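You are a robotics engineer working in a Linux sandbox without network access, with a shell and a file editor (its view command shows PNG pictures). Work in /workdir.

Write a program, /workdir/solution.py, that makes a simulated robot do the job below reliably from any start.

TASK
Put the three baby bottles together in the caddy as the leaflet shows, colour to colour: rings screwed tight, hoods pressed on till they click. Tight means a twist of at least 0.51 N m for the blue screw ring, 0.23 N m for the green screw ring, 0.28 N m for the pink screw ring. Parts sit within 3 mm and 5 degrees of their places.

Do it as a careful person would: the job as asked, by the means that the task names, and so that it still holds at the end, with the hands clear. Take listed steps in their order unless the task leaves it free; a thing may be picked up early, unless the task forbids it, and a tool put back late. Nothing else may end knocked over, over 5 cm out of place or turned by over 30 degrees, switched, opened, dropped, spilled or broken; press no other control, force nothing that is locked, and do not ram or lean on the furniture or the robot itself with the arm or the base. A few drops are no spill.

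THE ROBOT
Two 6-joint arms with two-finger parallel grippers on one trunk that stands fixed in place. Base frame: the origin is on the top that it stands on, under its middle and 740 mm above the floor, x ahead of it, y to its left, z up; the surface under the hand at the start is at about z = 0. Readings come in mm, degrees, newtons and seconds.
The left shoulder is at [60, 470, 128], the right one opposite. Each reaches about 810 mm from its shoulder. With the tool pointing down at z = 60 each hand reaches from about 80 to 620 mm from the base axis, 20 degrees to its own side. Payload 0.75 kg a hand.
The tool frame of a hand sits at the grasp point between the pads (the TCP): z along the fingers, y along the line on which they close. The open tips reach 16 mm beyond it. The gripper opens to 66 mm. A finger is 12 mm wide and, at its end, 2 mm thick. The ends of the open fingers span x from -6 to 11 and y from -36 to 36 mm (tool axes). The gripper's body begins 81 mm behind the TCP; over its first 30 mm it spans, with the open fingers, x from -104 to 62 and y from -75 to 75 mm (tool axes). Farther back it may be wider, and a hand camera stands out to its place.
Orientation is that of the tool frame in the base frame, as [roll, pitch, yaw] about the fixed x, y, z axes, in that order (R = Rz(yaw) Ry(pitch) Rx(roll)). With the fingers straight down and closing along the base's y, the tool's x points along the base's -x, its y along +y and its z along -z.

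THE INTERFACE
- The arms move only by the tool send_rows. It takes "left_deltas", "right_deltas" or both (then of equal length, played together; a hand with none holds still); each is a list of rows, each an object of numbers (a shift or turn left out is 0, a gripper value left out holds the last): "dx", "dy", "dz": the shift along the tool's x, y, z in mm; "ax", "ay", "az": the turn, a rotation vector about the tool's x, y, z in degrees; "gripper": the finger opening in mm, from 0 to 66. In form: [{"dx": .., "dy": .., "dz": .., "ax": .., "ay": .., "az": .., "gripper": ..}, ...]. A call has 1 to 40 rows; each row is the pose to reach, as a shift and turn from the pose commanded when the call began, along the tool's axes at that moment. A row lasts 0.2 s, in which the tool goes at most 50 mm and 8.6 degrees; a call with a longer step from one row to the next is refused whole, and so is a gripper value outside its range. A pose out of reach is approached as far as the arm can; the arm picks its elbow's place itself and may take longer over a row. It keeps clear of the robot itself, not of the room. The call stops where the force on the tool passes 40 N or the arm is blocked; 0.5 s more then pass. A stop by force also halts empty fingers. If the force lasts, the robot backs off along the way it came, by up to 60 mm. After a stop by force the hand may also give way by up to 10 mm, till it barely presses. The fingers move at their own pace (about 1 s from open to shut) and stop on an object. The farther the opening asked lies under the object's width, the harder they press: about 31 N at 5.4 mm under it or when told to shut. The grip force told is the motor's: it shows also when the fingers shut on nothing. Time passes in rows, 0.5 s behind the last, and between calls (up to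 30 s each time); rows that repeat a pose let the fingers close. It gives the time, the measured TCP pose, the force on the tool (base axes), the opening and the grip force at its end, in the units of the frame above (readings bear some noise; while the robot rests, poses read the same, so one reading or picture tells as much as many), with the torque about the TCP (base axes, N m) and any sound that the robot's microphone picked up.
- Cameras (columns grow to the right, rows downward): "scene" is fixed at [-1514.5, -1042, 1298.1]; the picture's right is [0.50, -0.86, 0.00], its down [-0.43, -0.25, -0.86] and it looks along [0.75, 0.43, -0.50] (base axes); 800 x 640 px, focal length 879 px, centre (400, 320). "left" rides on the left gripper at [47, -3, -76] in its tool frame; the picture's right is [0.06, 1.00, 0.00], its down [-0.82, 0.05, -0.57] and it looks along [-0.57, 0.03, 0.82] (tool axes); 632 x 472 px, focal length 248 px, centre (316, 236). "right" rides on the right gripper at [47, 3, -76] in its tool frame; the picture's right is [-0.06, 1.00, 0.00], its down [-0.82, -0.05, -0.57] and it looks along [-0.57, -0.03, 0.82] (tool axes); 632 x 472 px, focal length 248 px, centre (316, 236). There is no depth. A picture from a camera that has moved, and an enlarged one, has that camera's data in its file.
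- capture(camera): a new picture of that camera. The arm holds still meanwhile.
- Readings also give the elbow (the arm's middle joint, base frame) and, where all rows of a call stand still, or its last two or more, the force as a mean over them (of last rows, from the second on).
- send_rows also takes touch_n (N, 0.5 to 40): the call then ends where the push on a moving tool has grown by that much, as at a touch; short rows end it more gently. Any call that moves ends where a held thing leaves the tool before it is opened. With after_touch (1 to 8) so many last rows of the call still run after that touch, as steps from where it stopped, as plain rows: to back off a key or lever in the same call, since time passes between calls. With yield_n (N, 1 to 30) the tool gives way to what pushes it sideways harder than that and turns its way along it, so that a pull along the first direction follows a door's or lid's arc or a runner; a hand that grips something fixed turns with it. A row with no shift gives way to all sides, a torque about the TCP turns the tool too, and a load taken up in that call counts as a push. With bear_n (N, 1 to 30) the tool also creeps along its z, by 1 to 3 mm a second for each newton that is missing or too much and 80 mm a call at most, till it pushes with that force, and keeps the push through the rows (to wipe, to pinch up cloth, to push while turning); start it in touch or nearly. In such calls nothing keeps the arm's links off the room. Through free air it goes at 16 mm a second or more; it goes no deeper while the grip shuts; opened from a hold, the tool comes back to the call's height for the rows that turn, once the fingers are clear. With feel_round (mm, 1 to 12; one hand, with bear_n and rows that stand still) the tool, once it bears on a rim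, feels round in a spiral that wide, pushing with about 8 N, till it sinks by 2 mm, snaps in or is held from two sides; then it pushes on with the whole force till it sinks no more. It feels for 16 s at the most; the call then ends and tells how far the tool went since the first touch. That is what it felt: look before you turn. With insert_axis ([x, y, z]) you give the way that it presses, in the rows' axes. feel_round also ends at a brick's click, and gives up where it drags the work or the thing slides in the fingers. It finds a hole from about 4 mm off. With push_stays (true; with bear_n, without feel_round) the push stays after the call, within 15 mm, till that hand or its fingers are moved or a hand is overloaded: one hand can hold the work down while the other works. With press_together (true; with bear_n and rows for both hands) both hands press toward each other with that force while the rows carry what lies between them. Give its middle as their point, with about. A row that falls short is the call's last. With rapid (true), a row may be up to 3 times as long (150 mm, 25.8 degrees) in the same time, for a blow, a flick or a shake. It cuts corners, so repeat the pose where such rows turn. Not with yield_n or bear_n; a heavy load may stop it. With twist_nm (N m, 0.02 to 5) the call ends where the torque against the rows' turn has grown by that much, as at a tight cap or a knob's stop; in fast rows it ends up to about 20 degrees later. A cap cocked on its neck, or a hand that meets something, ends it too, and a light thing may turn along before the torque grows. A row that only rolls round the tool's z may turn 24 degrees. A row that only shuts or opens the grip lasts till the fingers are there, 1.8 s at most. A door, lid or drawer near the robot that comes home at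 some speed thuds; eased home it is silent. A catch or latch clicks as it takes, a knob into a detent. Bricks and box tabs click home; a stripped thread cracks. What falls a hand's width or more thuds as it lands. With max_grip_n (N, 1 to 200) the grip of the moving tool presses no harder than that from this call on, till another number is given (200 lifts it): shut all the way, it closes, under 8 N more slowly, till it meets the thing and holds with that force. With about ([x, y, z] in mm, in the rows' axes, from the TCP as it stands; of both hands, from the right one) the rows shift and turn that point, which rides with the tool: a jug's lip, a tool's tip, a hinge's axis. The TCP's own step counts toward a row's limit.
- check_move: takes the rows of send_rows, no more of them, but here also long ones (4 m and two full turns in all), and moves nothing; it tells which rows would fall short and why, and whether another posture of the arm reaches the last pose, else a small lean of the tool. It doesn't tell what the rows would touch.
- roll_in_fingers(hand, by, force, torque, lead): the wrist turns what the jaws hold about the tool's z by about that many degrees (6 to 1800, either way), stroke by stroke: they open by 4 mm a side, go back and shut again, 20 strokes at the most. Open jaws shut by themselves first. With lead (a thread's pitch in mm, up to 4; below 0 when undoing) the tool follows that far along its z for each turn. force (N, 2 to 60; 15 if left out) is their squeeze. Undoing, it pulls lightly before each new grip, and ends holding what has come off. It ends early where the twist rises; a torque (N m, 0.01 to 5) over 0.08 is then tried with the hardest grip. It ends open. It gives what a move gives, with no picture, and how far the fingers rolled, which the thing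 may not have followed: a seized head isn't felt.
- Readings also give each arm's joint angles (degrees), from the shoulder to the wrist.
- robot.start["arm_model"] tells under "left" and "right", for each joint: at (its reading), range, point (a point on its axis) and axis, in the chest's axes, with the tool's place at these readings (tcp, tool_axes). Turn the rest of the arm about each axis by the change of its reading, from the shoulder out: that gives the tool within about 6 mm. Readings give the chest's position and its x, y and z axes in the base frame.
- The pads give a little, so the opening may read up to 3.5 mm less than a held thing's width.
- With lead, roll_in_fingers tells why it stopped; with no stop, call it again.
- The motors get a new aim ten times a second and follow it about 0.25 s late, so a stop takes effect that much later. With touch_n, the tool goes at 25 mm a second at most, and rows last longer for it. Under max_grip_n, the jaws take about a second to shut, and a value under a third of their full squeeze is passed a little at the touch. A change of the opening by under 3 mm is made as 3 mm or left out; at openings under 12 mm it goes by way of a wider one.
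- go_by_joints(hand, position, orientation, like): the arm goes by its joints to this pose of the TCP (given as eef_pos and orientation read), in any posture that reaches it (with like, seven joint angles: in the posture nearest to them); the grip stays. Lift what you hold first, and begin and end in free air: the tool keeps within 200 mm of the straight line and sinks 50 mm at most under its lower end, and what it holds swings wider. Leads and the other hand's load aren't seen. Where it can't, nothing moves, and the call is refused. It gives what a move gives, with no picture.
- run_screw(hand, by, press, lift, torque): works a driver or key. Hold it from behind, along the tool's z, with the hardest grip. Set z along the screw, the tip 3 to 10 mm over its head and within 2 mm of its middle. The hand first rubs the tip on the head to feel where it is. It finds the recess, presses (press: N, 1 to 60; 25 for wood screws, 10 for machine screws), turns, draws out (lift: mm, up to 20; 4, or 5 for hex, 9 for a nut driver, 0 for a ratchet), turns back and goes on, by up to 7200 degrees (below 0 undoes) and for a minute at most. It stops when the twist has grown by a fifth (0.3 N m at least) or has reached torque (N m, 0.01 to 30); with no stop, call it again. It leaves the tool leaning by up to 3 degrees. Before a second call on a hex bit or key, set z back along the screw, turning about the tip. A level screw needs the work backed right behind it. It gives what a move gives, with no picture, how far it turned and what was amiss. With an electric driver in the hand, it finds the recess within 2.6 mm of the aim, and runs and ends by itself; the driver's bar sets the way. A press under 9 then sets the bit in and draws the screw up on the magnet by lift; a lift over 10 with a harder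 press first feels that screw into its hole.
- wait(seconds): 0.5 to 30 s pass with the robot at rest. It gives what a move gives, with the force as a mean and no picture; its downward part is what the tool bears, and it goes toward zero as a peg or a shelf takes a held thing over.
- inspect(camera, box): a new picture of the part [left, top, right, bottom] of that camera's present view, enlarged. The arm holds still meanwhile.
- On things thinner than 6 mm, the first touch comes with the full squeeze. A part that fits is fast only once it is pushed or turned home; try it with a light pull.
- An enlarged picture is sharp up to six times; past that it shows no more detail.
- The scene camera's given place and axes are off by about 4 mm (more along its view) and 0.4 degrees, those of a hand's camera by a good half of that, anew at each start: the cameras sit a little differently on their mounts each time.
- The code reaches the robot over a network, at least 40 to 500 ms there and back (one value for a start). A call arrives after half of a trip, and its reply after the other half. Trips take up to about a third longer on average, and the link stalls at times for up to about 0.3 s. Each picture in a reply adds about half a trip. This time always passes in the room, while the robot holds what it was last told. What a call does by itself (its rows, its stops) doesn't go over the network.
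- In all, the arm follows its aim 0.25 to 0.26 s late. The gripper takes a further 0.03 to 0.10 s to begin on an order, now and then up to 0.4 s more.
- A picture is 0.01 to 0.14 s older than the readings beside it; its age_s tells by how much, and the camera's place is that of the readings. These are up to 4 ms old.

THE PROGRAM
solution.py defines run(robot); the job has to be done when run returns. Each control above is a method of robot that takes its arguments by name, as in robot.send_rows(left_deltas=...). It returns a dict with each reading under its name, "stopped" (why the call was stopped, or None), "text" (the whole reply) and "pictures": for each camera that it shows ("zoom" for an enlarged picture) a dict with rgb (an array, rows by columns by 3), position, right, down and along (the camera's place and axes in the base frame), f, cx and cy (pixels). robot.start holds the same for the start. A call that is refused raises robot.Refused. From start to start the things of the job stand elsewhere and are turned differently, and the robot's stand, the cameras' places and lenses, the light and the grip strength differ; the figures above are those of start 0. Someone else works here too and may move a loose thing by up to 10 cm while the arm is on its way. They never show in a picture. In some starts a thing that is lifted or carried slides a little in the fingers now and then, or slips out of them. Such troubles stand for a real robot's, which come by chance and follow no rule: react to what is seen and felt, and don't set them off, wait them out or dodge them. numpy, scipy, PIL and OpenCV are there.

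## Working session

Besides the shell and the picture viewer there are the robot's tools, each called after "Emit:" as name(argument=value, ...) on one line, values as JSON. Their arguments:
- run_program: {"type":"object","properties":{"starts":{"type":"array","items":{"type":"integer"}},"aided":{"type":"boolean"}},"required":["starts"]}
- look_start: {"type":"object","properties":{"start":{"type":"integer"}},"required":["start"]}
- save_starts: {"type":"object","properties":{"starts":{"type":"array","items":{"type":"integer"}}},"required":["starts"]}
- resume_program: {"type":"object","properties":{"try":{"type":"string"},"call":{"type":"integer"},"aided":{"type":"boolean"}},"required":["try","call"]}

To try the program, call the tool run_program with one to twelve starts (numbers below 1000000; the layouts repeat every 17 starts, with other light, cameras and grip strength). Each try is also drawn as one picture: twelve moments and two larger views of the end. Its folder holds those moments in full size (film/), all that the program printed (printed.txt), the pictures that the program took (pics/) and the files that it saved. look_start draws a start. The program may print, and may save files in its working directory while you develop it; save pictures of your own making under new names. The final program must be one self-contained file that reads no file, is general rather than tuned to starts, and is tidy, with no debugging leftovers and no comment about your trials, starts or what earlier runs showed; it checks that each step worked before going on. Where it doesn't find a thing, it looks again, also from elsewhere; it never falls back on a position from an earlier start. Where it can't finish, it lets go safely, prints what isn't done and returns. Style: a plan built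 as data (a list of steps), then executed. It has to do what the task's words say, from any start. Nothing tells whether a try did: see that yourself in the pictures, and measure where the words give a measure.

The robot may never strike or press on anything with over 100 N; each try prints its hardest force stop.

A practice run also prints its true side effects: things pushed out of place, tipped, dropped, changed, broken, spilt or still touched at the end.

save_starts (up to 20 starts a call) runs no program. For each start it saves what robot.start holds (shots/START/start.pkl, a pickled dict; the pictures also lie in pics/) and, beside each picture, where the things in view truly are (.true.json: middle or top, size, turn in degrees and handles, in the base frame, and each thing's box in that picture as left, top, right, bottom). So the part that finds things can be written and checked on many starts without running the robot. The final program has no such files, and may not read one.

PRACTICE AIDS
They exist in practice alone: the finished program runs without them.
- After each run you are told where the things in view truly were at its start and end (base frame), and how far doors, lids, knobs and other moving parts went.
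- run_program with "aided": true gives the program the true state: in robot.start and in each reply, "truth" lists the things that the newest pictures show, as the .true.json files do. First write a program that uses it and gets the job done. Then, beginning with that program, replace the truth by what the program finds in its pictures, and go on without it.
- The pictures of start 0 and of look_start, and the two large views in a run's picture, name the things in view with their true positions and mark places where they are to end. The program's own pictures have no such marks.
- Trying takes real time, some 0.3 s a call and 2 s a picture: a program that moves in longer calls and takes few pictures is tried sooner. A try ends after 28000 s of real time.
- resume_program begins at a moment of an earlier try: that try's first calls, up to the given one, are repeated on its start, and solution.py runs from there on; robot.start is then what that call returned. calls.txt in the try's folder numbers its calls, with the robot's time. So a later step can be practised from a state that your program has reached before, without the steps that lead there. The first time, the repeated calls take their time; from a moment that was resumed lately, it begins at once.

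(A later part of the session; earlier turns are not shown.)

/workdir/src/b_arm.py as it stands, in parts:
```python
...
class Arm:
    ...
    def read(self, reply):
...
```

```bash
cd /workdir; cat dev/un.py; cat dev/spy.py; cat dev/h1.py; cat res.py; sed -n 1,60p src/a_geometry.py
```

```text
import sys; sys.path.insert(0,'/workdir/dev')
from off import *
import os
def unaided(run):
    """job after the survey of an unaided run"""
    n=int(run.split('start')[1]); job=Job(FR(n)); fn=f'/tmp/un_{run}.pkl'
    if not os.path.exists(fn):
        P=[Picture(job.arms[h=='right'],loadpic(f)) for h,f in run_pics(run)[:16]]
        survey(job.room,P)
        pickle.dump(([{k:v for k,v in a.__dict__.items() if k!='robot'} for a in job.arms],[(t.kind,t.colour,t.base,t.axis) for t in job.room.things],job.room.leaflet),open(fn,'wb'))
    A,T,job.room.leaflet=pickle.load(open(fn,'rb')); job.room.floor=0
    for a,d in zip(job.arms,A): a.__dict__.update(d)
    job.room.things=[Thing(*t) for t in T]; job.stacks={t.colour:[t] for t in job.room.things if t.kind=='cup'}
    return job
def upic(job,run,n,gap=66):
    f=glob.glob(f'/workdir/runs/{run}/pics/{n:03d}_*.png')[0]; a=job.arms['right' in f.split('/')[-1]]; a.gap=gap
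    p=Picture(a,loadpic(f)); p.classify(); return p
def stackup(job,kind,colour,near=None):
    st=job.stacks[colour]; t=min((t for t in job.loose() if t.kind==kind and t.colour in(colour,'cream')),key=lambda t:norm(t.base-st[0].base))
    t.put(job.seat(t,st)); st.append(t); return t
import pickle
np.set_printoptions(precision=2,suppress=True,linewidth=170)
class Spy:
    def __init__(s,r):
        s._r=r; s.start=dict(r.start); s.Refused=r.Refused; s.log=[]; s.truth=r.start.get('truth'); s.n=0; s.pics=[]
    def __getattr__(s,name):
        def f(**k):
            r=getattr(s._r,name)(**k); s.n+=1; s.truth=r.get('truth',s.truth); s.last=r
            pics={c:{a:b for a,b in p.items() if a!='rgb'} for c,p in r.get('pictures',{}).items()}
            s.log.append(dict(n=s.n,name=name,args=k,pics=pics,reply={a:b for a,b in r.items() if a!='pictures'}))
            return r
        return f
    def save(s): pickle.dump(s.log,open('log.pkl','wb'))
    def find(s,name,near=(0,0)):
        return min([t for t in s.truth if all(w in t['name'] for w in name.split())],key=lambda t:norm(np.array(t['centre'][:2])-near[:2]))
import base64,copy,time,traceback,sys
STATE=None
def tname(t): return {'bottle':f'{t.colour} baby bottle','teat':'teat','ring':f'{t.colour} screw ring','hood':f'{t.colour} hood','cup':'caddy'}[t.kind]
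def brief(t): return f"{t['centre']} yaw {t['yaw']} tilt {t['tilt']}"
def trace(g,job):
    def tr(t):
        try: return brief(g.find(tname(t),t.base))
        except Exception: return '?'
    def wrap(cls,name,show):
        f=getattr(cls,name)
        def w(s,*a,**k):
            r=f(s,*a,**k); x=show(s,r,*a,**k)
            if x: print(f'  [{g.n}]',x)
            return r
        setattr(cls,name,w)
    def shot(s,r,things,*a,**k):
        who=sys._getframe(2).f_code.co_name
        if who=='fit': who='see_load'
        if not job.stacks or who not in('see_load','look','locate','check_top') or who=='look' and r.support>=.45: return
        T=lambda t:(t.kind,t.colour,t.base,t.axis,t.dent); a=list(a); others=a[0] if a else ()
        FITS.append(dict(n=g.n,who=who,hand=s.arm.name,q=s.q,gap=s.gap,things=[T(t) for t in things],others=[T(t) for t in others],a=a[1:],k=k,got=[T(t) for t in r.things],sup=r.support,truth=g.truth))
        if who=='see_load' and k['give'][0]>1: return
        return f'fit {things[-1].kind} {who} sup {r.support:.2f} seen {r.seen:.2f} d {(r.thing.middle-things[0].middle).round(1)} -> {r.things[-1].middle.round(1)} tilt {r.thing.tilt:.1f} | {tr(r.things[-1])}'
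    wrap(Picture,'fit',shot)
    wrap(Job,'see_load',lambda s,r,arm,p:f'load {p.held[0].middle.round(1)} tilt {p.held[0].tilt:.1f} gap {arm.gap}')
    wrap(Job,'search',lambda s,r,t:f'search {t} {t.middle.round(1)} axis {t.axis.round(2)} tilt {t.tilt:.0f} | {tr(t)}')
    wrap(Job,'examine',lambda s,r,t,st:f'examine {t} {not t.lost}')
    nt=Job.notice
    def notice(p,t,o):
        nt(p,t,o); print(f'  [{g.n}] notice {t} {not t.lost} {t.middle.round(1)} axis {t.axis.round(2)} | {tr(t)}')
    Job.notice=staticmethod(notice)
    wrap(Job,'pick',lambda s,r,arm,t,lean:f'picked {t} {arm.name} lean {lean} gap {arm.gap} | {tr(t)}')
    wrap(Job,'let_go',lambda s,r,arm,goal:f'placed {goal} at {goal.middle.round(1)} | {tr(goal)}')
    wrap(Job,'look_around',lambda s,r:f'survey {[a.offset.round(1) for a in s.arms]}')
    wrap(Planner,'relay',lambda s,r,t,*a:f'relay {t} tilt {t.tilt:.0f} to {r[0].middle.round()} tilt {r[0].tilt:.0f} by {r[1][0].name} {r[1][1]}')
    wrap(Planner,'screwing',lambda s,r,st,w:f'screwing {r[0].name} lean {r[1]} {r[2]}..{r[3]} wedge {r[4]} {r[5]}')
    wrap(Planner,'pressing',lambda s,r,st:f'pressing {r[0].name} yaw {r[1]} lean {r[2]}')
    def bear(s,r,path,push=0*UP,**k):
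        who=sys._getframe(2).f_code.co_name
        if who in WHO:
            t=min((st[1] for st in job.stacks.values()),key=lambda t:norm(t.base-s.pose()[0]))
            try: a,b,c=g.find(t.colour+' ring'),g.find(t.colour+' baby'),g.find('caddy')
            except Exception: return f'{who} push {push.round()} T {s.torque} F {s.force}'
            return f"{who} push {push.round()} T {s.torque} Tz {-s.torque@s.pose()[1][:,2]:.2f} F {s.force} {norm(s.force):.0f} ringz {a['centre'][2]} rel {(a['yaw']-b['yaw'])%360:.0f} byaw {b['yaw']} tilt {b['tilt']} cad {c['centre'][:2]} {c['yaw']} {s.heard}"
        if who=='set_down': return f'down {len(path)} at {(s.pose()[0]+s.pose()[1]@s.in_hand.base).round(1)} F {s.force} | {tr(s.in_hand.moved(*s.pose()))}'
        if who=='press': return f'press {push[2]} F {s.force} at {s.pose()[0].round(1)} {s.heard}'
    wrap(Arm,'bear',bear)
    wrap(Arm,'read',lambda s,r,reply:(reply.get('heard') or reply.get('stopped')) and f"HEARD {reply.get('heard')} STOP {reply.get('stopped')}")
def flat(job):
    T=job.room.things; ix=lambda t:T.index(t)
    return dict(things=[(t.kind,t.colour,t.base,t.axis) for t in T],lost=[t.lost for t in T],stacks={c:[ix(t) for t in s] for c,s in job.stacks.items()},leaflet=job.room.leaflet,busy=job.arms.index(job.busy),
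        arms=[{k:v for k,v in a.__dict__.items() if k not in('robot','load','in_hand')} for a in job.arms])
def unflat(job,S):
    T=job.room.things=[Thing(*t) for t in S['things']]; job.stacks={c:[T[i] for i in s] for c,s in S['stacks'].items()}; job.room.leaflet=S['leaflet']; job.room.floor=0
    for t,l in zip(T,S.get('lost',[])): t.lost=l
    job.busy=job.arms[S.get('busy',0)]
    for a,d in zip(job.arms,S['arms']): a.__dict__.update(d)
def run(robot):
  g=Spy(robot); t0=time.time(); states={}; notes=[]; k=0
  try:
    if STATE:
        first,g.n,S=pickle.loads(base64.b64decode(STATE))
        Arm.__init__=lambda s,r,n:s.__dict__.update(robot=r,load=None,in_hand=None)
    else: first=0
    job=Job(g); trace(g,job)
    if STATE: unflat(job,S)
    for k,(action,*args) in list(enumerate(PLAN))[first:LAST]:
        print(f'== {k} {action} {args} n={g.n} real {time.time()-t0:.0f}')
        for attempt in range(TRIES):
            job.planner.setbacks=attempt
            if job.stacks and not any(a.load for a in job.arms): states[k+attempt/10]=(g.n,0,copy.deepcopy(flat(job))); pickle.dump(states,open('states.pkl','wb'))
            try: getattr(job,action)(*args); break
            except (Trouble,g.Refused) as e:
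                print('TROUBLE',g.n,e); notes.append(f'{k}@{g.n} {str(e)[4:60]}')
                if attempt==TRIES-1 or STOP and STOP in str(e): raise
            for _ in range(3):
                try: job.recover(); break
                except (Trouble,g.Refused) as e: print('TROUBLE in recover',g.n,e); notes.append(f'rec@{g.n} {str(e)[4:60]}')
    for a in job.arms: job.park(a)
    k='DONE'
  except Exception as e: print('TROUBLE',e); traceback.print_exc(file=sys.stdout)
  finally:
    g.save(); pickle.dump(FITS,open('fits.pkl','wb')); print('.'*PAD); print('RESULT',k,'calls',g.n,'real',round(time.time()-t0),notes)
LAST=99
STOP=None
TRIES=4
PAD=3000
if STATE: PAD=0
FITS=[]
WHO=('wrench',)
import sys,pickle,base64,os
# res.py run step [last] [extra]
run,k=sys.argv[1],float(sys.argv[2]); last=int(sys.argv[3]) if len(sys.argv)>3 else 99
n,_,S=pickle.load(open(f'/workdir/runs/{run}/states.pkl','rb'))[k]
k=int(k)+(int(run[:3])<42)
open('/tmp/state.py','w').write(f'STATE={base64.b64encode(pickle.dumps((k,n,S)))!r}\nLAST={last}\n')
os.system('cd /workdir; python3 build.py dev/spy.py dev/h1.py /tmp/state.py '+' '.join(sys.argv[4:])); print('resume at call',n)
"""Put three baby bottles together in their caddy.

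Both hands first look over the table; those pictures locate the parts and calibrate the arms.
Then the steps of PLAN run in the leaflet's order, each guided and checked by close pictures.
Lengths are in mm, angles in degrees.
"""
from collections import namedtuple
from contextlib import suppress
from itertools import islice, product

import cv2
import numpy as np
from scipy.optimize import least_squares
from scipy.spatial.transform import Rotation

COLOURS = ("blue", "green", "pink")
TIGHT_NM = {"blue": 0.51, "green": 0.23, "pink": 0.28}
UP = np.array([0.0, 0.0, 1.0])

# Every part is round: its section as (radius, height) corners, running anticlockwise.
SECTIONS = {
    "bottle": [(0, 0), (22.3, 0), (24.7, 2.8), (24.7, 82), (17, 93), (17.5, 96), (17.5, 102),
               (17, 105.7), (0, 105.7)],
    "teat": [(0, 0), (13, 0), (13, 2.5), (17, 2.5), (17, 4.8), (12.4, 4.8), (12.4, 17.5),
             (10.8, 20), (5.1, 27.6), (5.1, 35.6), (2.8, 38), (0, 39)],
    "ring": [(24.3, 0), (24.3, 3.8), (22.2, 4.3), (22.2, 15), (21.2, 16), (13, 16), (13, 14),
             (18.5, 14), (18.5, 0), (24.3, 0)],
    "hood": [(0, 0), (25.6, 0), (25.6, 20), (17.6, 48.6), (16.1, 50.2), (0, 50.2)],
    "cup": [(26, 0), (30, 0), (30, 24), (28, 24), (26, 22), (26, 0)],
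}
# The tilts of its axis at which each part can rest on the table.
RESTS = {"bottle": (0, 90), "teat": (0, 111), "ring": (0, 100, 180), "hood": (0, 106, 90, 180), "cup": (0,)}
PLATE_TOP = 10.0
PLATE_REACH = np.array([125.0, 39.0])   # along and across the row of cups
CUP_PITCH = 84.0


class Trouble(Exception):
    """A step went wrong in a way that a new attempt may mend."""


# ---------------------------------------------------------------- geometry

def norm(v):
    return np.linalg.norm(v, axis=-1)


def unit(v):
    return v / np.maximum(norm(v), 1e-9)[..., None]


def spin(axis, degrees):
    """Rotation matrices about x, y or z (0, 1, 2), for one angle or an array of them."""
    angle = np.radians(degrees)
    i, j = (axis + 1) % 3, (axis + 2) % 3
    R = np.zeros(np.shape(angle) + (3, 3))
    R[..., axis, axis] = 1
    R[..., i, i] = R[..., j, j] = np.cos(angle)
    R[..., j, i] = np.sin(angle)
    R[..., i, j] = -np.sin(angle)
```

```bash
cd /workdir; cat > dev/t50.py <<'E'
import re,glob,sys,numpy as np
num=lambda s:[float(x) for x in re.findall(r'-?\d+\.?\d*',s)]
kind=sys.argv[1]; half={'ring':8,'hood':25.1,'teat':19.5,'bottle':52.85}[kind]
E=[]
for f in sorted(glob.glob('/workdir/runs/0[456]*/printed.txt')):
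    if int(f.split('/')[-2][:3])<int(sys.argv[2]): continue
    txt=open(f).read()
    for sec in txt.split('== ')[1:]:
        head=sec.split('\n')[0]
        if f"put ['{kind}'" not in head: continue
        lines=sec.split('\n'); pk=[i for i,l in enumerate(lines) if 'picked' in l]
        if not pk: continue
        L=lines[pk[-1]:]
        dn=[l for l in L if ' down ' in l and '|' in l and '?' not in l]
        loc=[l for l in L if 'locate' in l]; ld=[l for l in L if ' load ' in l]
        if not dn or not loc: continue
        zs=[(num(l.split(' at ')[1])[2], num(l.split(' F ')[1])[2], num(l.split('|')[1])[2]-half) for l in dn]
        d=num(loc[0].split(' d ')[1])[2]
        print(f.split('/')[-2],head.split()[3][1:-2], re.findall(r'(\w+) lean (-?\d+)',lines[pk[-1]])[0],f'dz {d}',' '.join(f'{a:.1f}/{c:.0f}({b:.0f})' for a,b,c in zs))
        E.append(zs[-1][0]-zs[-1][2])
print(np.mean(E),np.std(E),np.sort(E).round(1))
E
python3 dev/t50.py ring 44 | tail -75 | cut -c1-170; sed -n 95,240p src/b_arm.py
```

```text
046_start119 blue ('left', '0') dz 0.0 115.8/114(5) 111.9/111(20)
046_start119 green ('left', '0') dz 0.1 116.0/116(5) 111.3/111(18)
046_start119 pink ('left', '10') dz -0.0 116.6/117(4) 110.8/111(18)
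046_start122 blue ('left', '-10') dz -0.3 118.7/120(4) 110.3/112(5)
046_start122 green ('left', '0') dz -0.1 117.3/118(4) 110.0/111(8)
046_start122 pink ('left', '-10') dz 0.0 116.6/117(4) 110.5/111(2)
046_start125 blue ('left', '-20') dz -0.2 118.6/118(6) 111.7/111(10) 111.6/111(14)
046_start127 blue ('left', '40') dz -0.1 117.3/118(6) 110.5/111(6)
046_start127 green ('left', '-10') dz -0.0 117.0/118(8) 114.8/115(17) 110.6/111(10)
046_start127 pink ('left', '0') dz -0.3 119.4/120(5) 115.6/116(7) 115.7/116(7) 110.6/111(6)
046_start131 blue ('right', '-10') dz -0.1 115.7/116(4) 110.2/111(8)
046_start131 green ('left', '-10') dz -0.1 116.4/117(6) 110.1/111(14)
046_start131 pink ('left', '-10') dz -0.1 116.9/117(5) 110.6/111(17)
046_start132 blue ('left', '-20') dz -0.1 117.3/117(5) 111.1/111(16) 111.1/111(15)
046_start132 green ('left', '0') dz -0.1 116.8/117(6) 110.9/111(16)
046_start132 pink ('left', '0') dz 0.2 117.5/117(2) 115.4/115(16) 111.7/111(5)
050_start136 blue ('left', '0') dz 0.2 116.0/116(5) 111.4/111(18)
050_start136 green ('left', '10') dz 0.1 118.1/118(4) 111.1/111(13) 111.1/111(13)
050_start136 pink ('left', '-10') dz 0.1 116.1/116(5) 111.3/111(16)
050_start137 blue ('right', '0') dz 0.0 116.9/116(6) 111.5/111(12)
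050_start137 green ('right', '50') dz 0.1 115.7/115(5) 111.8/111(8)
050_start137 pink ('left', '-30') dz 0.0 118.2/118(5) 111.3/111(7) 111.2/111(11)
050_start138 blue ('left', '10') dz 0.1 117.9/118(5) 115.3/115(17) 111.7/111(17)
050_start138 green ('left', '-20') dz 0.1 118.3/117(3) 112.2/111(11) 112.3/111(6)
050_start138 pink ('right', '-20') dz -0.0 118.8/121(10) 114.8/118(10) 114.5/118(2) 107.5/111(10)
050_start140 blue ('left', '-20') dz 0.1 117.4/116(3) 117.6/116(16) 117.5/116(9) 117.4/116(7) 112.6/111(14) 112.8/111(-3)
050_start140 green ('left', '0') dz -0.0 117.2/117(2) 111.8/111(18) 111.8/111(16)
050_start140 pink ('left', '0') dz 0.1 118.7/119(5) 111.5/111(8) 111.4/111(15)
050_start142 blue ('left', '-20') dz 0.1 117.5/116(6) 111.8/111(14) 111.7/111(18)
050_start142 green ('left', '0') dz 0.1 118.7/119(7) 110.6/111(11)
050_start142 pink ('left', '0') dz 0.0 117.5/117(4) 111.2/111(10) 111.1/111(13)
050_start148 blue ('right', '-10') dz 0.1 117.7/117(5) 112.2/111(13) 111.8/111(15)
050_start148 green ('left', '-10') dz 0.1 116.8/116(6) 111.4/111(15)
050_start148 pink ('left', '-10') dz 0.1 116.9/116(5) 112.3/111(11)
051_start141 blue ('left', '-30') dz 0.0 117.5/116(6) 112.0/111(12) 111.9/111(14)
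051_start141 green ('left', '0') dz 0.1 117.2/118(6) 110.4/111(15)
051_start141 pink ('left', '-20') dz 0.0 118.5/117(6) 111.9/111(10) 111.8/111(14)
051_start143 blue ('left', '-20') dz 0.0 116.8/114(3) 113.7/111(16) 113.5/111(14)
051_start143 green ('right', '-10') dz 0.1 116.3/116(8) 111.5/111(17)
051_start143 pink ('left', '50') dz -0.2 117.4/118(6) 114.6/116(11) 114.0/115(7) 113.4/115(9)
051_start146 blue ('left', '-30') dz 0.0 117.2/118(6) 113.3/114(4) 110.9/111(5)
051_start146 green ('left', '20') dz -0.0 117.3/118(5) 115.1/116(11) 114.8/116(10) 114.6/116(12) 110.6/112(4)
051_start146 pink ('left', '-20') dz 0.1 115.6/115(3) 111.9/111(16)
051_start159 blue ('left', '30') dz 0.1 117.3/117(6) 111.6/111(16) 111.6/111(16)
051_start159 green ('left', '0') dz 0.1 117.1/117(6) 111.7/111(18) 111.7/111(19)
051_start159 pink ('left', '0') dz 0.3 118.5/118(6) 111.7/111(7) 111.5/111(18)
055_start151 blue ('right', '0') dz 0.0 116.9/118(6) 109.9/111(7)
055_start151 green ('right', '-10') dz 0.1 118.6/119(4) 110.4/111(11)
055_start151 pink ('right', '-40') dz 0.0 117.3/118(5) 110.9/112(8)
058_start162 blue ('left', '-130') dz 0.2 35.7/28(5) 25.3/17(4) 22.5/15(8)
063_start125 blue ('left', '-10') dz 0.5 117.7/117(6) 111.1/111(9) 111.0/111(12)
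063_start125 green ('left', '0') dz 0.1 119.2/120(7) 110.2/112(3)
063_start125 pink ('left', '-10') dz 0.3 116.2/115(4) 111.3/111(12)
063_start127 blue ('left', '-30') dz -0.4 117.0/118(3) 113.9/114(11) 110.6/111(8)
063_start127 green ('left', '-10') dz 0.0 115.4/116(6) 110.2/111(10)
063_start127 pink ('left', '0') dz 0.5 117.2/117(5) 110.8/111(10)
063_start132 blue ('left', '0') dz 0.1 117.1/117(5) 110.5/111(16)
063_start132 green ('left', '0') dz 0.2 115.7/116(4) 110.5/111(9)
063_start132 pink ('left', '0') dz 0.4 115.0/116(5) 110.2/111(12)
063_start212 blue ('left', '-30') dz 0.7 116.6/118(5) 110.3/111(11)
063_start212 green ('left', '-10') dz 0.3 114.2/114(6) 110.8/111(5)
063_start212 pink ('left', '0') dz 0.9 120.1/121(4) 112.1/113(6) 110.8/111(2)
063_start217 blue ('left', '0') dz 0.6 116.1/116(4) 111.1/111(16)
063_start217 green ('left', '0') dz 0.2 117.4/117(5) 111.0/111(15)
063_start217 pink ('left', '0') dz 0.3 117.5/119(2) 115.0/116(8) 110.0/111(6)
063_start227 blue ('left', '-10') dz 0.2 118.2/119(5) 110.4/111(11)
063_start227 green ('left', '0') dz -0.2 117.4/118(2) 110.3/111(13)
063_start227 pink ('left', '-10') dz -0.2 114.2/115(4) 110.3/111(14)
0.030882352941176177 1.2884392465465813 [-3.5 -1.8 -1.7 -1.6 -1.4 -1.1 -1.1 -1.  -1.  -0.9 -0.8 -0.8 -0.8 -0.7
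 -0.7 -0.7 -0.6 -0.6 -0.6 -0.5 -0.5 -0.5 -0.5 -0.4 -0.4 -0.4 -0.4 -0.4
 -0.2 -0.2 -0.2 -0.2 -0.1 -0.1  0.   0.   0.1  0.1  0.1  0.1  0.2  0.3
  0.3  0.3  0.4  0.4  0.4  0.5  0.5  0.5  0.6  0.6  0.7  0.7  0.7  0.7
  0.8  0.8  0.8  0.8  0.9  0.9  0.9  1.3  1.3  1.8  2.5  7.5]
                   for a, b, kg, joints in zip(ends, ends[1:], (1.2, 1.2, 0.9), (2, 3, 6)))

    def pose(self, q=None):
        p, R = self.chain((self.q if q is None else q) + self.offset)[:2]
        return self.stand[0] + (p - self.shoulder) @ self.stand[1].T, self.stand[1] @ R

    def solve(self, p, R):
        return self.unchain(self.shoulder + (p - self.stand[0]) @ self.stand[1],
                            self.stand[1].T @ R) - self.offset

    def camera(self, p, R):
        return p + R @ self.mount[0], R @ self.mount[1]

    def balls(self, q, gap):
        """Centres and radii of balls that enclose the hand and the two links."""
        (p, R), points = self.pose(q), self.chain(q + self.offset)[2]
        hand = hand_balls(gap)
        centres = [p[..., None, :] + hand[:, :3] @ np.swapaxes(R, -1, -2)]
        for a, b in ((3, 2), (2, 1)):
            start, end = points[..., a:a + 1, :], points[..., b:b + 1, :]
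            centres.append(start + (end - start) * np.linspace(0, 1, 6, endpoint=False)[:, None])
        return np.concatenate(centres, -2), np.r_[hand[:, 3], [42] * 12]

    # -- moving

    def read(self, reply):
        reading = lambda key: np.array(reply[f"{self.name}_{key}"], float)
        R = Rotation.from_euler("xyz", reading("orientation"), degrees=True).as_matrix()
        self.q = self.unchain(reading("eef_pos"), R)
        self.force, self.torque = reading("contact_force"), reading("torque")
        self.gap = float(reading("finger_gap"))
        self.heard = str(reply.get("heard") or "")
        self.in_step &= abs(reading("joint angles")[3] - self.q[2]) < 12

    def lead(self, q, way):
        """How far the aim must lie beyond q for joints that move the given way (-1 to 1)."""
        weight = self.weight(q)
        return way * (JOINT_FRICTION + 0.07 * abs(weight)) - 0.11 * weight - JOINT_BIAS + self.trim

    def rows(self, aims, start):
        p0, R0 = self.chain(start)[:2]
        p, R = self.chain(np.array(aims))[:2]
        steps = np.c_[(p - p0) @ R0, turn_of(R0.T @ R)]
        for last, step in zip(steps[:, 3:], steps[1:, 3:]):
            if norm(step - last) > 180:     # count on beyond half a turn
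                step -= 360 * unit(step)
        return [dict(zip(("dx", "dy", "dz", "ax", "ay", "az"), map(float, s))) for s in steps]

    def subdivide(self, path, mm, degrees):
        """The postures after path[0], with more put between so that the tool's steps are short."""
        out = []
        for a, b in zip(path, path[1:]):
            p, R = self.chain(np.linspace(a, b, 9))[:2]
            shift = 8 * norm(np.diff(p, axis=0)).max()
            twist = 8 * norm(turn_of(np.swapaxes(R[:-1], 1, 2) @ R[1:])).max()
            count = int(max(shift / mm, twist / degrees)) + 1
            out += list(np.linspace(a, b, count + 1)[1:])
        return out

    def send(self, aims, gripper=None, **options):
        aims = self.subdivide([self.aim, *aims], 46, 8.2)
        for first in range(0, len(aims), 20):
            part = aims[first:first + 20]
            rows = self.rows(part, self.aim)
            if gripper is not None:
                rows = [dict(row, gripper=float(gripper)) for row in rows]
            reply = self.robot.send_rows(**{f"{self.name}_deltas": rows}, **options)
            self.read(reply)
            self.aim = part[-1]
            stop = reply["stopped"] or ("out of reach" in reply["text"] and "out of reach")
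            if stop:
                self.aim, self.in_step = self.q, False
                raise Trouble(f"the {self.name} hand was stopped: {stop}")

    def bear(self, path, push=0 * UP, **options):
        """Go on from the last goal, wherever the tool is held back, and exert a push (N)."""
        aims = []
        for q in path:
            moving = np.clip(abs(q - self.goal) / 0.04, 0, 1)
            self.way = (1 - moving) * self.way + moving * np.sign(q - self.goal)
            self.goal = q
            aims.append(q + self.lead(q, self.way) + self.torques(q, push) / JOINT_STIFFNESS)
        self.send(aims + aims[-1:], **options)

    def follow(self, path, **options):
        """Go through these postures in free air, and learn from where the joints come to rest."""
        self.goal = self.q
        self.bear(path, **options)
        self.trim = self.trim + 0.6 * np.clip(self.goal - self.q, -1.5, 1.5)
        self.goal = self.q

    def straight(self, p, R, step, start=None):
        """Postures along the straight line to a pose."""
        p0, R0 = start or self.pose()
        twist = turn_of(R0.T @ R)
        count = int(max(norm(p - p0) / step, norm(twist) / 6)) + 1
        t = np.arange(1, count + 1)[:, None] / count
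        return self.solve(p0 + t * (p - p0), R0 @ turn(t * twist))

    def line(self, p, R, step=15):
        path = self.straight(p, R, step)
        if abs(np.diff([self.q, *path], axis=0)).max() > 25:
            raise Trouble(f"the {self.name} wrist would swing round")
        self.follow(path)

    def settle(self, p, R, across=0.8, along=2.0):
        """Go to a pose and correct until the readings agree with it."""
        for _ in range(8):
            now = self.pose()
            if norm((now[0] - p)[:2]) < across and abs(now[0][2] - p[2]) < along and norm(turn_of(R.T @ now[1])) < 2:
                break
            self.line(p, R)

    def grip(self, gap, force=200):
        self.send([self.aim], gripper=gap, max_grip_n=force)

    def relax(self):
        """Stop pushing, and stay where the tool is."""
        self.way, self.goal = np.zeros(6), self.q
        self.bear([self.q])

    def fall_in_step(self):
        """In free air: make the robot's commanded pose known again, as after a stop."""
        if self.in_step:
            return
        self.trim = self.way = np.zeros(6)
        aim = self.q + self.lead(self.q, 0)
        p, R = self.chain(aim)[:2]
        try:
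            self.read(self.robot.go_by_joints(
                hand=self.name, position=p.tolist(), like=np.insert(aim, 2, 0).tolist(),
                orientation=Rotation.from_matrix(R).as_euler("xyz", degrees=True).tolist()))
        except self.robot.Refused:
            return
        self.aim, self.in_step = aim, True

    def allowed(self, path):
        """Ask the robot whether it would follow these postures."""
        path = self.subdivide([self.aim, *path], 60, 20)
        keep = np.unique(np.linspace(0, len(path) - 1, 40).round().astype(int))
        rows = self.rows([path[i] for i in keep], self.aim)
        try:
            return "fall short" not in self.robot.check_move(**{f"{self.name}_deltas": rows})["text"]
        except self.robot.Refused:
            return True
```

```bash
cd /workdir; python3 dev/t50.py bottle 44 | tail -7 | cut -c1-170; python3 dev/t50.py bottle 44 | awk 'NF>12' | cut -c1-200 | tail -12; echo; python3 dev/t50.py teat 44 | tail -32 | cut -c1-170;  echo; python3 dev/t50.py hood 62 | tail -45 | cut -c1-170
```

```text
063_start227 pink ('right', '20') dz 0.3 31.8/31(5) 22.8/22(5) 14.3/14(5) 10.1/10(14)
-0.024999999999998548 0.8977319305046574 [-4.1 -2.4 -2.1 -1.7 -1.3 -1.1 -1.1 -0.9 -0.8 -0.8 -0.8 -0.8 -0.8 -0.7
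 -0.7 -0.6 -0.6 -0.5 -0.5 -0.5 -0.5 -0.4 -0.4 -0.4 -0.3 -0.3 -0.2 -0.2
 -0.2 -0.1 -0.1 -0.1 -0.  -0.  -0.  -0.  -0.  -0.  -0.   0.1  0.1  0.1
  0.1  0.2  0.2  0.2  0.2  0.2  0.2  0.3  0.3  0.3  0.3  0.3  0.3  0.4
  0.4  0.5  0.5  0.5  0.5  0.5  0.5  0.6  0.6  0.6  0.7  0.7  0.7  0.7
  0.8  0.8  0.9  0.9  0.9  0.9  1.   1.1  1.3  1.3  1.4  1.5  1.5  2. ]
063_start217 pink ('right', '20') dz -0.1 33.0/35(5) 29.9/32(11) 28.6/32(11) 27.9/31(11) 28.6/32(14) 35.6/34(7) 32.1/30(8) 26.5/25(6) 18.5/17(1) 12.2/10(7) 12.1/10(11)
-0.024999999999998548 0.8977319305046574 [-4.1 -2.4 -2.1 -1.7 -1.3 -1.1 -1.1 -0.9 -0.8 -0.8 -0.8 -0.8 -0.8 -0.7
 -0.7 -0.6 -0.6 -0.5 -0.5 -0.5 -0.5 -0.4 -0.4 -0.4 -0.3 -0.3 -0.2 -0.2
 -0.2 -0.1 -0.1 -0.1 -0.  -0.  -0.  -0.  -0.  -0.  -0.   0.1  0.1  0.1
  0.1  0.2  0.2  0.2  0.2  0.2  0.2  0.3  0.3  0.3  0.3  0.3  0.3  0.4
  0.4  0.5  0.5  0.5  0.5  0.5  0.5  0.6  0.6  0.6  0.7  0.7  0.7  0.7
  0.8  0.8  0.9  0.9  0.9  0.9  1.   1.1  1.3  1.3  1.4  1.5  1.5  2. ]

055_start151 pink ('left', '-20') dz 0.1 110.5/114(4)
055_start152 blue ('right', '-10') dz 0.0 114.7/116(4) 111.3/114(12)
055_start152 green ('left', '-30') dz -0.0 112.6/116(4)
055_start152 pink ('left', '-20') dz -0.0 115.9/118(3) 110.6/112(10)
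055_start162 blue ('left', '-20') dz 0.1 114.0/114(6) 113.2/114(10)
055_start162 green ('left', '-20') dz 0.1 112.1/114(4)
055_start162 pink ('left', '-40') dz 0.1 114.2/114(5) 114.0/114(6)
063_start125 blue ('left', '-20') dz 0.5 113.8/114(6) 112.9/112(12)
063_start125 green ('left', '-20') dz 0.7 112.5/112(2)
063_start125 pink ('left', '-20') dz 0.7 113.5/116(6) 112.1/114(7)
063_start127 blue ('right', '-20') dz 0.3 115.3/116(4) 112.6/112(10)
063_start127 green ('left', '-10') dz -0.4 116.5/118(4) 112.5/114(8)
063_start127 pink ('left', '-20') dz 0.2 114.0/116(6) 110.6/114(8)
063_start132 blue ('left', '-20') dz 0.0 113.9/116(5) 111.6/112(9)
063_start132 green ('left', '-20') dz -0.1 113.4/114(5) 111.0/112(13)
063_start132 pink ('left', '-20') dz 0.8 112.4/114(11)
063_start212 blue ('right', '-20') dz -0.0 114.3/116(4) 110.5/114(6)
063_start212 green ('left', '-20') dz 0.2 114.5/116(3) 112.2/114(5)
063_start212 pink ('left', '-20') dz 0.6 112.0/114(6)
063_start217 blue ('left', '-20') dz 0.4 113.0/114(6)
063_start217 green ('left', '-20') dz 0.3 113.0/114(4) 110.7/112(12)
063_start217 pink ('left', '-20') dz 0.7 114.9/114(6) 113.1/114(12)
063_start227 blue ('left', '-20') dz -0.1 113.4/114(6) 112.8/114(10)
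063_start227 green ('left', '-20') dz 0.3 114.9/116(5) 111.5/114(10)
063_start227 pink ('left', '-20') dz 0.4 114.2/116(6) 111.8/114(12)
-1.037209302325582 1.5203309394651094 [-5.5 -4.  -3.4 -3.1 -3.  -2.9 -2.9 -2.7 -2.6 -2.5 -2.4 -2.3 -2.2 -2.1
 -2.  -2.  -2.  -2.  -2.  -2.  -1.9 -1.9 -1.8 -1.8 -1.7 -1.7 -1.6 -1.6
 -1.6 -1.6 -1.5 -1.4 -1.4 -1.4 -1.4 -1.4 -1.3 -1.3 -1.3 -1.2 -1.2 -1.2
 -1.1 -1.1 -1.1 -1.  -1.  -1.  -0.9 -0.9 -0.8 -0.7 -0.7 -0.7 -0.7 -0.6
 -0.5 -0.5 -0.5 -0.5 -0.5 -0.5 -0.5 -0.4 -0.4 -0.3 -0.3  0.   0.   0.
  0.1  0.1  0.1  0.2  0.2  0.2  0.3  0.3  0.4  0.5  0.7  0.8  0.8  0.8
  1.3  8. ]

063_start125 blue ('left', '20') dz 0.3 119.3/120(6) 114.1/115(7)
063_start125 green ('right', '10') dz 1.1 119.6/121(7) 119.0/121(15) 118.8/120(10) 118.7/121(10) 118.7/120(14) 121.6/124(6) 118.7/121(12) 118.6/121(12) 118.6/121(7) 118.4
063_start125 pink ('right', '20') dz -0.4 121.0/122(6) 114.7/116(6)
063_start127 blue ('left', '30') dz -0.8 119.1/121(6) 114.0/116(4)
063_start127 green ('right', '10') dz -1.0 120.2/122(4) 114.6/117(6)
063_start127 pink ('right', '10') dz -0.1 119.6/122(4) 111.7/114(2)
063_start132 blue ('right', '30') dz -0.4 121.0/122(6) 120.5/122(12) 120.0/121(13) 118.3/120(13)
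063_start132 green ('right', '10') dz 0.3 118.9/121(6) 111.6/113(4)
063_start132 pink ('left', '10') dz 0.4 120.8/122(5) 112.1/114(5)
063_start212 blue ('left', '30') dz -0.4 119.0/121(5) 112.0/114(4)
063_start212 green ('right', '10') dz -1.0 120.2/123(0) 113.5/116(4)
063_start212 pink ('right', '10') dz -1.0 118.8/122(-4) 112.8/116(2)
063_start217 blue ('right', '30') dz -1.1 122.1/122(11) 120.6/121(10) 120.2/121(13) 119.9/121(10) 119.8/120(14) 121.8/122(5) 120.3/121(15) 120.3/121(14) 120.6/121(16) 120
063_start227 blue ('left', '10') dz -0.0 119.0/121(6) 114.5/116(5)
063_start227 green ('right', '10') dz -0.2 118.1/120(9) 113.5/116(4)
063_start227 pink ('right', '20') dz -0.6 120.7/122(5) 113.3/115(5)
-1.7625000000000073 0.5998697775350907 [-3.1 -2.4 -2.4 -2.3 -2.2 -1.9 -1.9 -1.8 -1.6 -1.6 -1.5 -1.4 -1.3 -1.2
 -0.8 -0.8]
```

```bash
cd /workdir; for d in runs/06[78]_*; do echo "$d: $(wc -l < $d/calls.txt) calls, $(tail -1 $d/calls.txt | awk '{print $2}') s | $(tr '\n' ';' < $d/printed.txt | cut -c1-300)"; done
```

```text
runs/067_start241: 604 calls, 1002.5 s | all three bottles are put together;
runs/067_start242: 586 calls, 1124.6 s | all three bottles are put together;
runs/067_start243: 585 calls, 870.0 s | all three bottles are put together;
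runs/067_start245: 783 calls, 1198.1 s | put teat blue: the teat does not sit in its place;put teat blue: the teat is not where it was;put teat blue: no hand can take the teat to its place;put teat blue: the teat is not in the fingers;tighten ring blue: the blue ring is not tight;all three bottles are put together;
runs/067_start250: 598 calls, 968.5 s | put teat blue: the teat has moved;put teat blue: the teat has moved;all three bottles are put together;
runs/067_start253: 576 calls, 1036.5 s | all three bottles are put together;
runs/068_start255: 634 calls, 1009.1 s | all three bottles are put together;
runs/068_start261: 651 calls, 983.6 s | all three bottles are put together;
runs/068_start263: 651 calls, 1181.5 s | all three bottles are put together;
runs/068_start264: 573 calls, 900.6 s | put teat green: the teat has moved;all three bottles are put together;
runs/068_start265: 457 calls, 848.3 s | put teat blue: the teat is not in the fingers;put teat pink: no hand can take the teat to its place;put teat pink: no hand can take the teat to its place;put ring blue: the blue cup is not where it was;put ring blue: min() iterable argument is empty;put ring blue: min() iterable argument is empty;pu
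runs/068_start268: 609 calls, 996.0 s | all three bottles are put together;
```

```bash
cd /workdir; grep -h "TROUBLE in recover" runs/0[3-6]*/printed.txt | cut -d' ' -f5- | cut -c1-90 | sort | uniq -c | sort -rn | head; grep -l "TROUBLE in recover" runs/0[3-6]*/printed.txt | tr '\n' ' '; sed -n 39,200p src/f_job.py | sed -n 60,140p; cat src/c_room.py | sed -n 60,127p
```

```text
def level_jaws(ease, R):
    """Rule out the poses in which the fingers close upward or downward."""
    return np.where(abs(R[..., 2, 1]) < 0.2, ease - 20 * abs(R[..., 2, 1]), -99)


def place_poses(goal, under, in_hand, yaw, lean):
    """Tool poses that hold a part at its goal, and over it."""
    R = grasp(goal, yaw, lean)[1] @ swing(in_hand.axis, pointing(0, lean).T @ UP)
    p = goal.base - R @ in_hand.base
    rise = max([t.at(t.height)[2] - goal.base[2] for t in under] + [0]) + 20
    return (p, R), (p + rise * UP, R)


class Planner:
    """Chooses hands, grasps and places by the room that they leave."""

    def __init__(self, room):
        self.room = room
        self.setbacks = 0

    def whim(self, *shape):
        """Chance bonuses which see to it that a step that failed is not tried in just the same way."""
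        return 3 * self.setbacks * self.room.random.random(shape)

    def pick_ease(self, arm, thing, lean):
        p, R = grasp(thing, YAWS, lean)
        return level_jaws(self.room.ease(arm, [backed(p, R, BACK), (p + 35 * UP, R), (p, R)], skip=[thing]), R)

    def place_ease(self, arm, thing, goal, under, lean, in_hand=None):
        in_hand = in_hand or in_tool(goal, *grasp(goal, 0, lean))
        down, over = place_poses(goal, under, in_hand, YAWS, lean)
        ease = np.minimum(self.room.ease(arm, [over], skip=[thing, *under], held=in_hand),
                          self.room.ease(arm, [down, backed(*down, 45)], skip=[thing, *under]))
        return level_jaws(ease, down[1])

    def best_yaw(self, arm, ease, poses):
        """Of the yaws with the most room, one that the arm gets to without much turning."""
        way = norm(arm.solve(*poses) - arm.q)
        around = np.minimum(np.roll(ease, 1), np.roll(ease, -1)).clip(0)
        best = np.argmax(ease + 0.2 * around - 0.02 * way + self.whim(len(YAWS)) - 99 * (ease < CRAMPED))
        if ease[best] < CRAMPED:
            raise Trouble(f"the {arm.name} hand has no room there")
        return YAWS[best]

    def grasps(self, thing):
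        """The arms and leans that can pick a part up, and how much room each has."""
        leans = [*LEANS, 55, 60] if thing.tilt < 20 else range(-170, 180, 10)
        options = [(arm, lean, self.pick_ease(arm, thing, lean).max())
                   for arm in self.room.arms for lean in leans]
        return [option for option in options if option[2] > CRAMPED]

    def carry(self, thing, grasps, goal, under=()):
        """The arm and lean with the most room at both ends, or None."""
        options = []
        for arm, lean, start in grasps:
            end = self.place_ease(arm, thing, goal, under, lean).max()
            if end > CRAMPED and (LEANS[0] <= lean <= HANDLING[thing.kind].steepest or not under):
                reach = max(norm(t.base - arm.shoulder) for t in (thing, goal))
                odd = abs(lean - HANDLING[thing.kind].lean) if thing.tilt < 20 else 0
                room = min(start, end) + 0.3 * (start + end)
                options.append((room - 0.01 * reach - 0.25 * odd + self.whim(), (arm, lean)))
        return max(options, key=lambda option: option[0])[1] if options else None

    def free_spots(self, thing, *near):
        """Empty spots of the table, spread out, and first those on the way between the points."""
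        spots = np.insert(np.mgrid[150:480:30, -540:541:30].reshape(2, -1).T, 2, 0, 1).astype(float)
        free = np.min([norm((spots - t.middle)[:, :2]) - t.radius for t in self.room.standing(thing)], 0)
        cost = sum(norm(spots - point) for point in near) - 4 * free.clip(0, 110)
        chosen = []
        for i in np.argsort(cost):
            if free[i] > 60 and all(norm(spots[i] - spot) > 45 for spot in chosen):
                chosen.append(spots[i])
        return chosen[:25]

    def stands(self, thing, spots, tilts):
        """Ways to put a part down on these spots, at these tilts."""
        for tilt, spot in product(tilts, spots):
            inward = self.room.arms[int(spot[1] < 0)].shoulder - spot
            for yaw in (0, 60, -60, 180) if tilt else [0]:
                yield resting(thing.kind, thing.colour, spot, tilt, yaw + bearing(inward))

                                 centres[:, hand, 2] - 175) - radii[hand])
        knuckles = p[:, None] + [(0, -31, -41), (0, 31, -41)] @ np.swapaxes(R, 1, 2)
        free.append(0.6 * (norm(knuckles - [*arm.shoulder[:2], 33]) - 142))    # the robot shuns its foot
        foot, inward = self.leaflet
        depth, height = (centres - foot) @ inward, centres[..., 2]
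        free.append(box_distance(
            (LEAFLET_SLOPE * height - depth) / np.hypot(1, LEAFLET_SLOPE), depth - 200,
            abs((centres - foot) @ np.cross(UP, inward)) - LEAFLET_WIDTH / 2,
            height - LEAFLET_HEIGHT) - radii - 4)
        return np.concatenate(free, 1).min(1)

    def ease(self, arm, poses, **how):
        """For arrays of tool poses to be taken in turn: the least room, to things or joint limits."""
        least = ROOMY
        for p, R in poses:
            q = arm.solve(p, R).reshape(-1, 6)
            slack = np.minimum(q - JOINT_LOW, JOINT_HIGH - q) * [6, 3, 2, 2, 3, 2]
            room = np.minimum(self.clearance(arm, q, **how), slack.min(1))
            least = np.minimum(least, room.reshape(p.shape[:-1]))
        return least

    def routes(self, arm, goal, margin):
        """Ways from the present posture to the goal, as lists of postures, the shortest first."""
        other = self.other(arm)
        partner = other.balls(other.q, OPEN)
        free = lambda q: self.clearance(arm, np.clip(q, JOINT_LOW, JOINT_HIGH), arm.gap,
                                        partner=partner, held=arm.in_hand)
        ends = np.array([arm.q, goal])
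        end_free = free(ends)
        weights = np.array([8, 7, 5, 3, 3, 1.5])

        def passable(a, b):
            q = np.linspace(a, b, int(norm((b - a) * weights) / 18) + 2)
            away = norm((q[:, None] - ends) * weights)
            return (free(q) >= np.minimum((end_free - 3 + 0.15 * away).min(1), margin)).all()

        if passable(*ends):
            yield [goal]
        p, R = arm.pose(np.linspace(*ends, 7))
        raised = [arm.solve(p + h * UP, R) for h in (30, 70, 120, 180)]
        mix = self.random.random((400, 1))
        loose = ends[0] + mix * (ends[1] - ends[0]) + self.random.random((400, 1)) * (
            self.random.normal(size=(400, 6)) * [25, 15, 15, 20, 15, 20] - [8, 25, 0, 0, 0, 0])
        vias = np.clip(np.vstack(raised + [loose]), JOINT_LOW + 1, JOINT_HIGH - 1)
        vias = vias[free(vias) > margin + 5]
        legs = norm((vias[:, None] - ends) * weights)
        first = [i for i in np.argsort(legs[:, 0])[:70] if passable(ends[0], vias[i])]
        last = [i for i in np.argsort(legs[:, 1])[:70] if passable(vias[i], ends[1])]
        length = lambda i, j: legs[i, 0] + norm((vias[i] - vias[j]) * weights) + legs[j, 1]
        pairs = sorted(product(first, last), key=lambda pair: length(*pair))
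        while pairs:        # ever more are passed over, to get to the long ways round in good time
            i, j = pairs[0]
            pairs = pairs[1 + (len(first) * len(last) - len(pairs)) // 40:]
            if passable(vias[i], vias[j]):
                yield [vias[i], vias[j], goal]

    def travel(self, arm, goal):
        """Take the arm to a posture through free air."""
        arm.fall_in_step()
        for margin in (22, 18, 12):
            for route in islice(self.routes(arm, goal, margin), 4):
                if arm.allowed(route):
                    path = []
                    for a, b in zip([arm.q, *route], route):
                        path += arm.subdivide([a, b], 30 if arm.load else 40, 7.5) + [b]
                    return arm.follow(path[:-1])
        raise Trouble(f"no free way for the {arm.name} arm")
```

```bash
cd /workdir; sed -n 179,193p src/f_job.py; sed -n 1,258p src/d_vision.py | sed -n 1,110p
```

```text
    def relay(self, thing, grasps, goal, under):
        """Where to put a part down on the way: nearer its goal, upright, or better turned to be righted."""
        spots, righting = self.free_spots(thing, thing.middle, goal.base), HANDLING[thing.kind].righting
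        for stand in self.stands(thing, spots, [0] if thing.tilt < 20 else [*righting, RESTS[thing.kind][1]]):
            carry = self.carry(thing, grasps, stand)
            if carry and thing.tilt > 20 and stand.tilt < 60:
                return stand, carry
            if carry:
                onward = self.grasps(stand)
                if (self.carry(thing, onward, goal, under) if stand.tilt < 60 else
                        any(self.carry(thing, onward, up) for up in self.stands(thing, [stand.middle], righting))):
                    return stand, carry
        thing.lost = True
        raise Trouble(f"no hand can take the {thing} to its place")


# ---------------------------------------------------------------- pictures

# A finger as the hand's camera sees it, from the upper corner of its tip on; y counts from the pad.
FINGER_OUTLINE = np.array([(8.2, 0.2, 16), (-2, 0, 15), (-25, 5.5, -56), (-60, 25, -70), (-60, 300, -70),
                           (20, 300, -37), (20, 20, -37)])


CUBE = np.vstack([np.eye(3), -np.eye(3)]) * 1.4


def on_table(spot):
    return (spot[..., 0] > -60) & (spot[..., 0] < 680) & (abs(spot[..., 1]) < 720)


def ramp(x, zero, one):
    return np.clip((x - zero) / (one - zero), 0, 1)


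class View:
    """What a hand's camera takes in at a posture."""

    def __init__(self, arm, q):
        self.arm, self.q, self.gap = arm, q, arm.gap
        self.focal, self.centre = arm.focal, arm.centre
        self.place()

    def place(self):
        self.tool = self.arm.pose(self.q)
        self.eye, self.axes = self.arm.camera(*self.tool)
        self.hidden = np.zeros(self.arm.pixels, np.float32)
        for side in (-1, 1):
            corners = (FINGER_OUTLINE + [0, self.gap / 2, 0]) * [1, side, 1]
            pixels = self.project(self.tool[0] + corners @ self.tool[1].T)
            cv2.fillPoly(self.hidden, [pixels.astype(np.int32)], 1)
        self.hidden = cv2.dilate(self.hidden, np.ones((7, 7)))
        self.hidden[[0, -1]] = self.hidden[:, [0, -1]] = 1

    def project(self, points):
        d = (points - self.eye) @ self.axes
        return self.centre + self.focal * d[..., :2] / np.maximum(d[..., 2:], 1)

    def rays(self, pixels):
        return unit(np.insert((pixels - self.centre) / self.focal, 2, 1, -1) @ self.axes.T)

    def ground(self, pixels, z=0.0):
        rays = self.rays(pixels)
        return self.eye + rays * (z - self.eye[2]) / np.minimum(rays[..., 2:], -1e-3)

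    @staticmethod
    def sample(image, pixels):
        at = (pixels - 0.5).astype(np.float32).reshape(len(pixels), -1, 2)
        values = cv2.remap(image, at, None, cv2.INTER_LINEAR, borderMode=cv2.BORDER_REPLICATE)
        return values.reshape(pixels.shape[:-1] + image.shape[2:])

    def contour(self, things, others=()):
        """The outline points that show: in space, in the picture, their normals and thing.

        Last comes the share of the outline that they are."""
        parts, whole = [], 0
        for index, thing in enumerate(things):
            points, outward = thing.outline(self.eye, 1.2 * norm(thing.middle - self.eye) / 200 + 0.6)
            rays, far = unit(points - self.eye), norm(points - self.eye)
            keep = np.ones(len(points), bool)
            for mate in things:
                if mate is not thing:
                    keep &= ~mate.hides(self.eye, unit(points + 2 * outward - self.eye))
            whole += keep.sum()
            for other in others:
                keep &= ~other.hides(self.eye, rays, far - 2)
            pixels = self.project(points)
            keep &= (rays @ self.axes[:, 2] > 0.3) & (abs(pixels - self.centre) < self.centre - 3).all(1)
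            tangent = unit(self.project(points + 0.1 * np.cross(outward, rays)) - pixels)
            normals = tangent[:, ::-1] * [-1, 1]
            normals *= np.sign(np.sum(normals * (self.project(points + 0.1 * outward) - pixels), 1))[:, None]
            parts.append([a[keep] for a in (points, pixels, normals, np.full(len(keep), index))])
        return *map(np.concatenate, zip(*parts)), max(whole, 1)

    def share_seen(self, things, others):
        _, pixels, _, _, whole = self.contour(things, others)
        return (self.sample(self.hidden, pixels) == 0).sum() / whole if len(pixels) else 0.0


class Picture(View):
    """A hand camera's picture, with maps of how much each pixel looks like each colour."""

    def __init__(self, arm, data):
        axes = np.array([data[key] for key in ("right", "down", "along")]).T
        R = turn(turn_of(axes)) @ arm.drawn_mount[1].T
        super().__init__(arm, arm.unchain(data["position"] - R @ arm.drawn_mount[0], R))
        self.tone = np.sqrt(cv2.GaussianBlur(np.asarray(data["rgb"], np.float32), (0, 0), 0.7))
        self.held = []      # what is in the fingers

    def tints(self):
        """Each pixel's colour relative to the table's, which undoes the light and the cast."""
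        r, g, b = np.moveaxis(np.log((self.tone ** 2 + 8) / (self.arm.wood + 8), dtype=np.float32), -1, 0)
        cool = 0.86 * (b - g) - 0.51 * (r - g)      # from the table's colour to white and on to blue
        rosy = 0.86 * (r - g) + 0.51 * (b - g)      # from green to pink
        return cool / self.arm.vividness, rosy / self.arm.vividness, (r + g) / 2

    def classify(self):
        cool, rosy, light = self.tints()
        lit = ramp(light + 0.5 * np.maximum(cool - 0.5, 0) + abs(rosy), -1.2, -0.8)
        self.maps = {
            "pink": lit * ramp(rosy, 0.12, 0.28) * ramp(cool + 0.3 * rosy, -0.05, 0.1),
            "green": lit * ramp(rosy, -0.1, -0.25) * ramp(cool + 0.3 * rosy, 0.5, 0.4),
            "blue": lit * ramp(cool - 0.2 * np.maximum(light, -0.3), 0.44, 0.56)
            * ramp(abs(rosy + 0.3 * cool - 0.15), 0.45, 0.3),
            "cream": ramp(abs(rosy + 0.05), 0.22, 0.14) * ramp(cool, 0.44, 0.34) * ramp(light, -2.6, -2),
            "wood": ramp(cool, 0.3, 0.2) * ramp(abs(rosy), 0.2, 0.12) * ramp(light, -0.9, -0.6),
```

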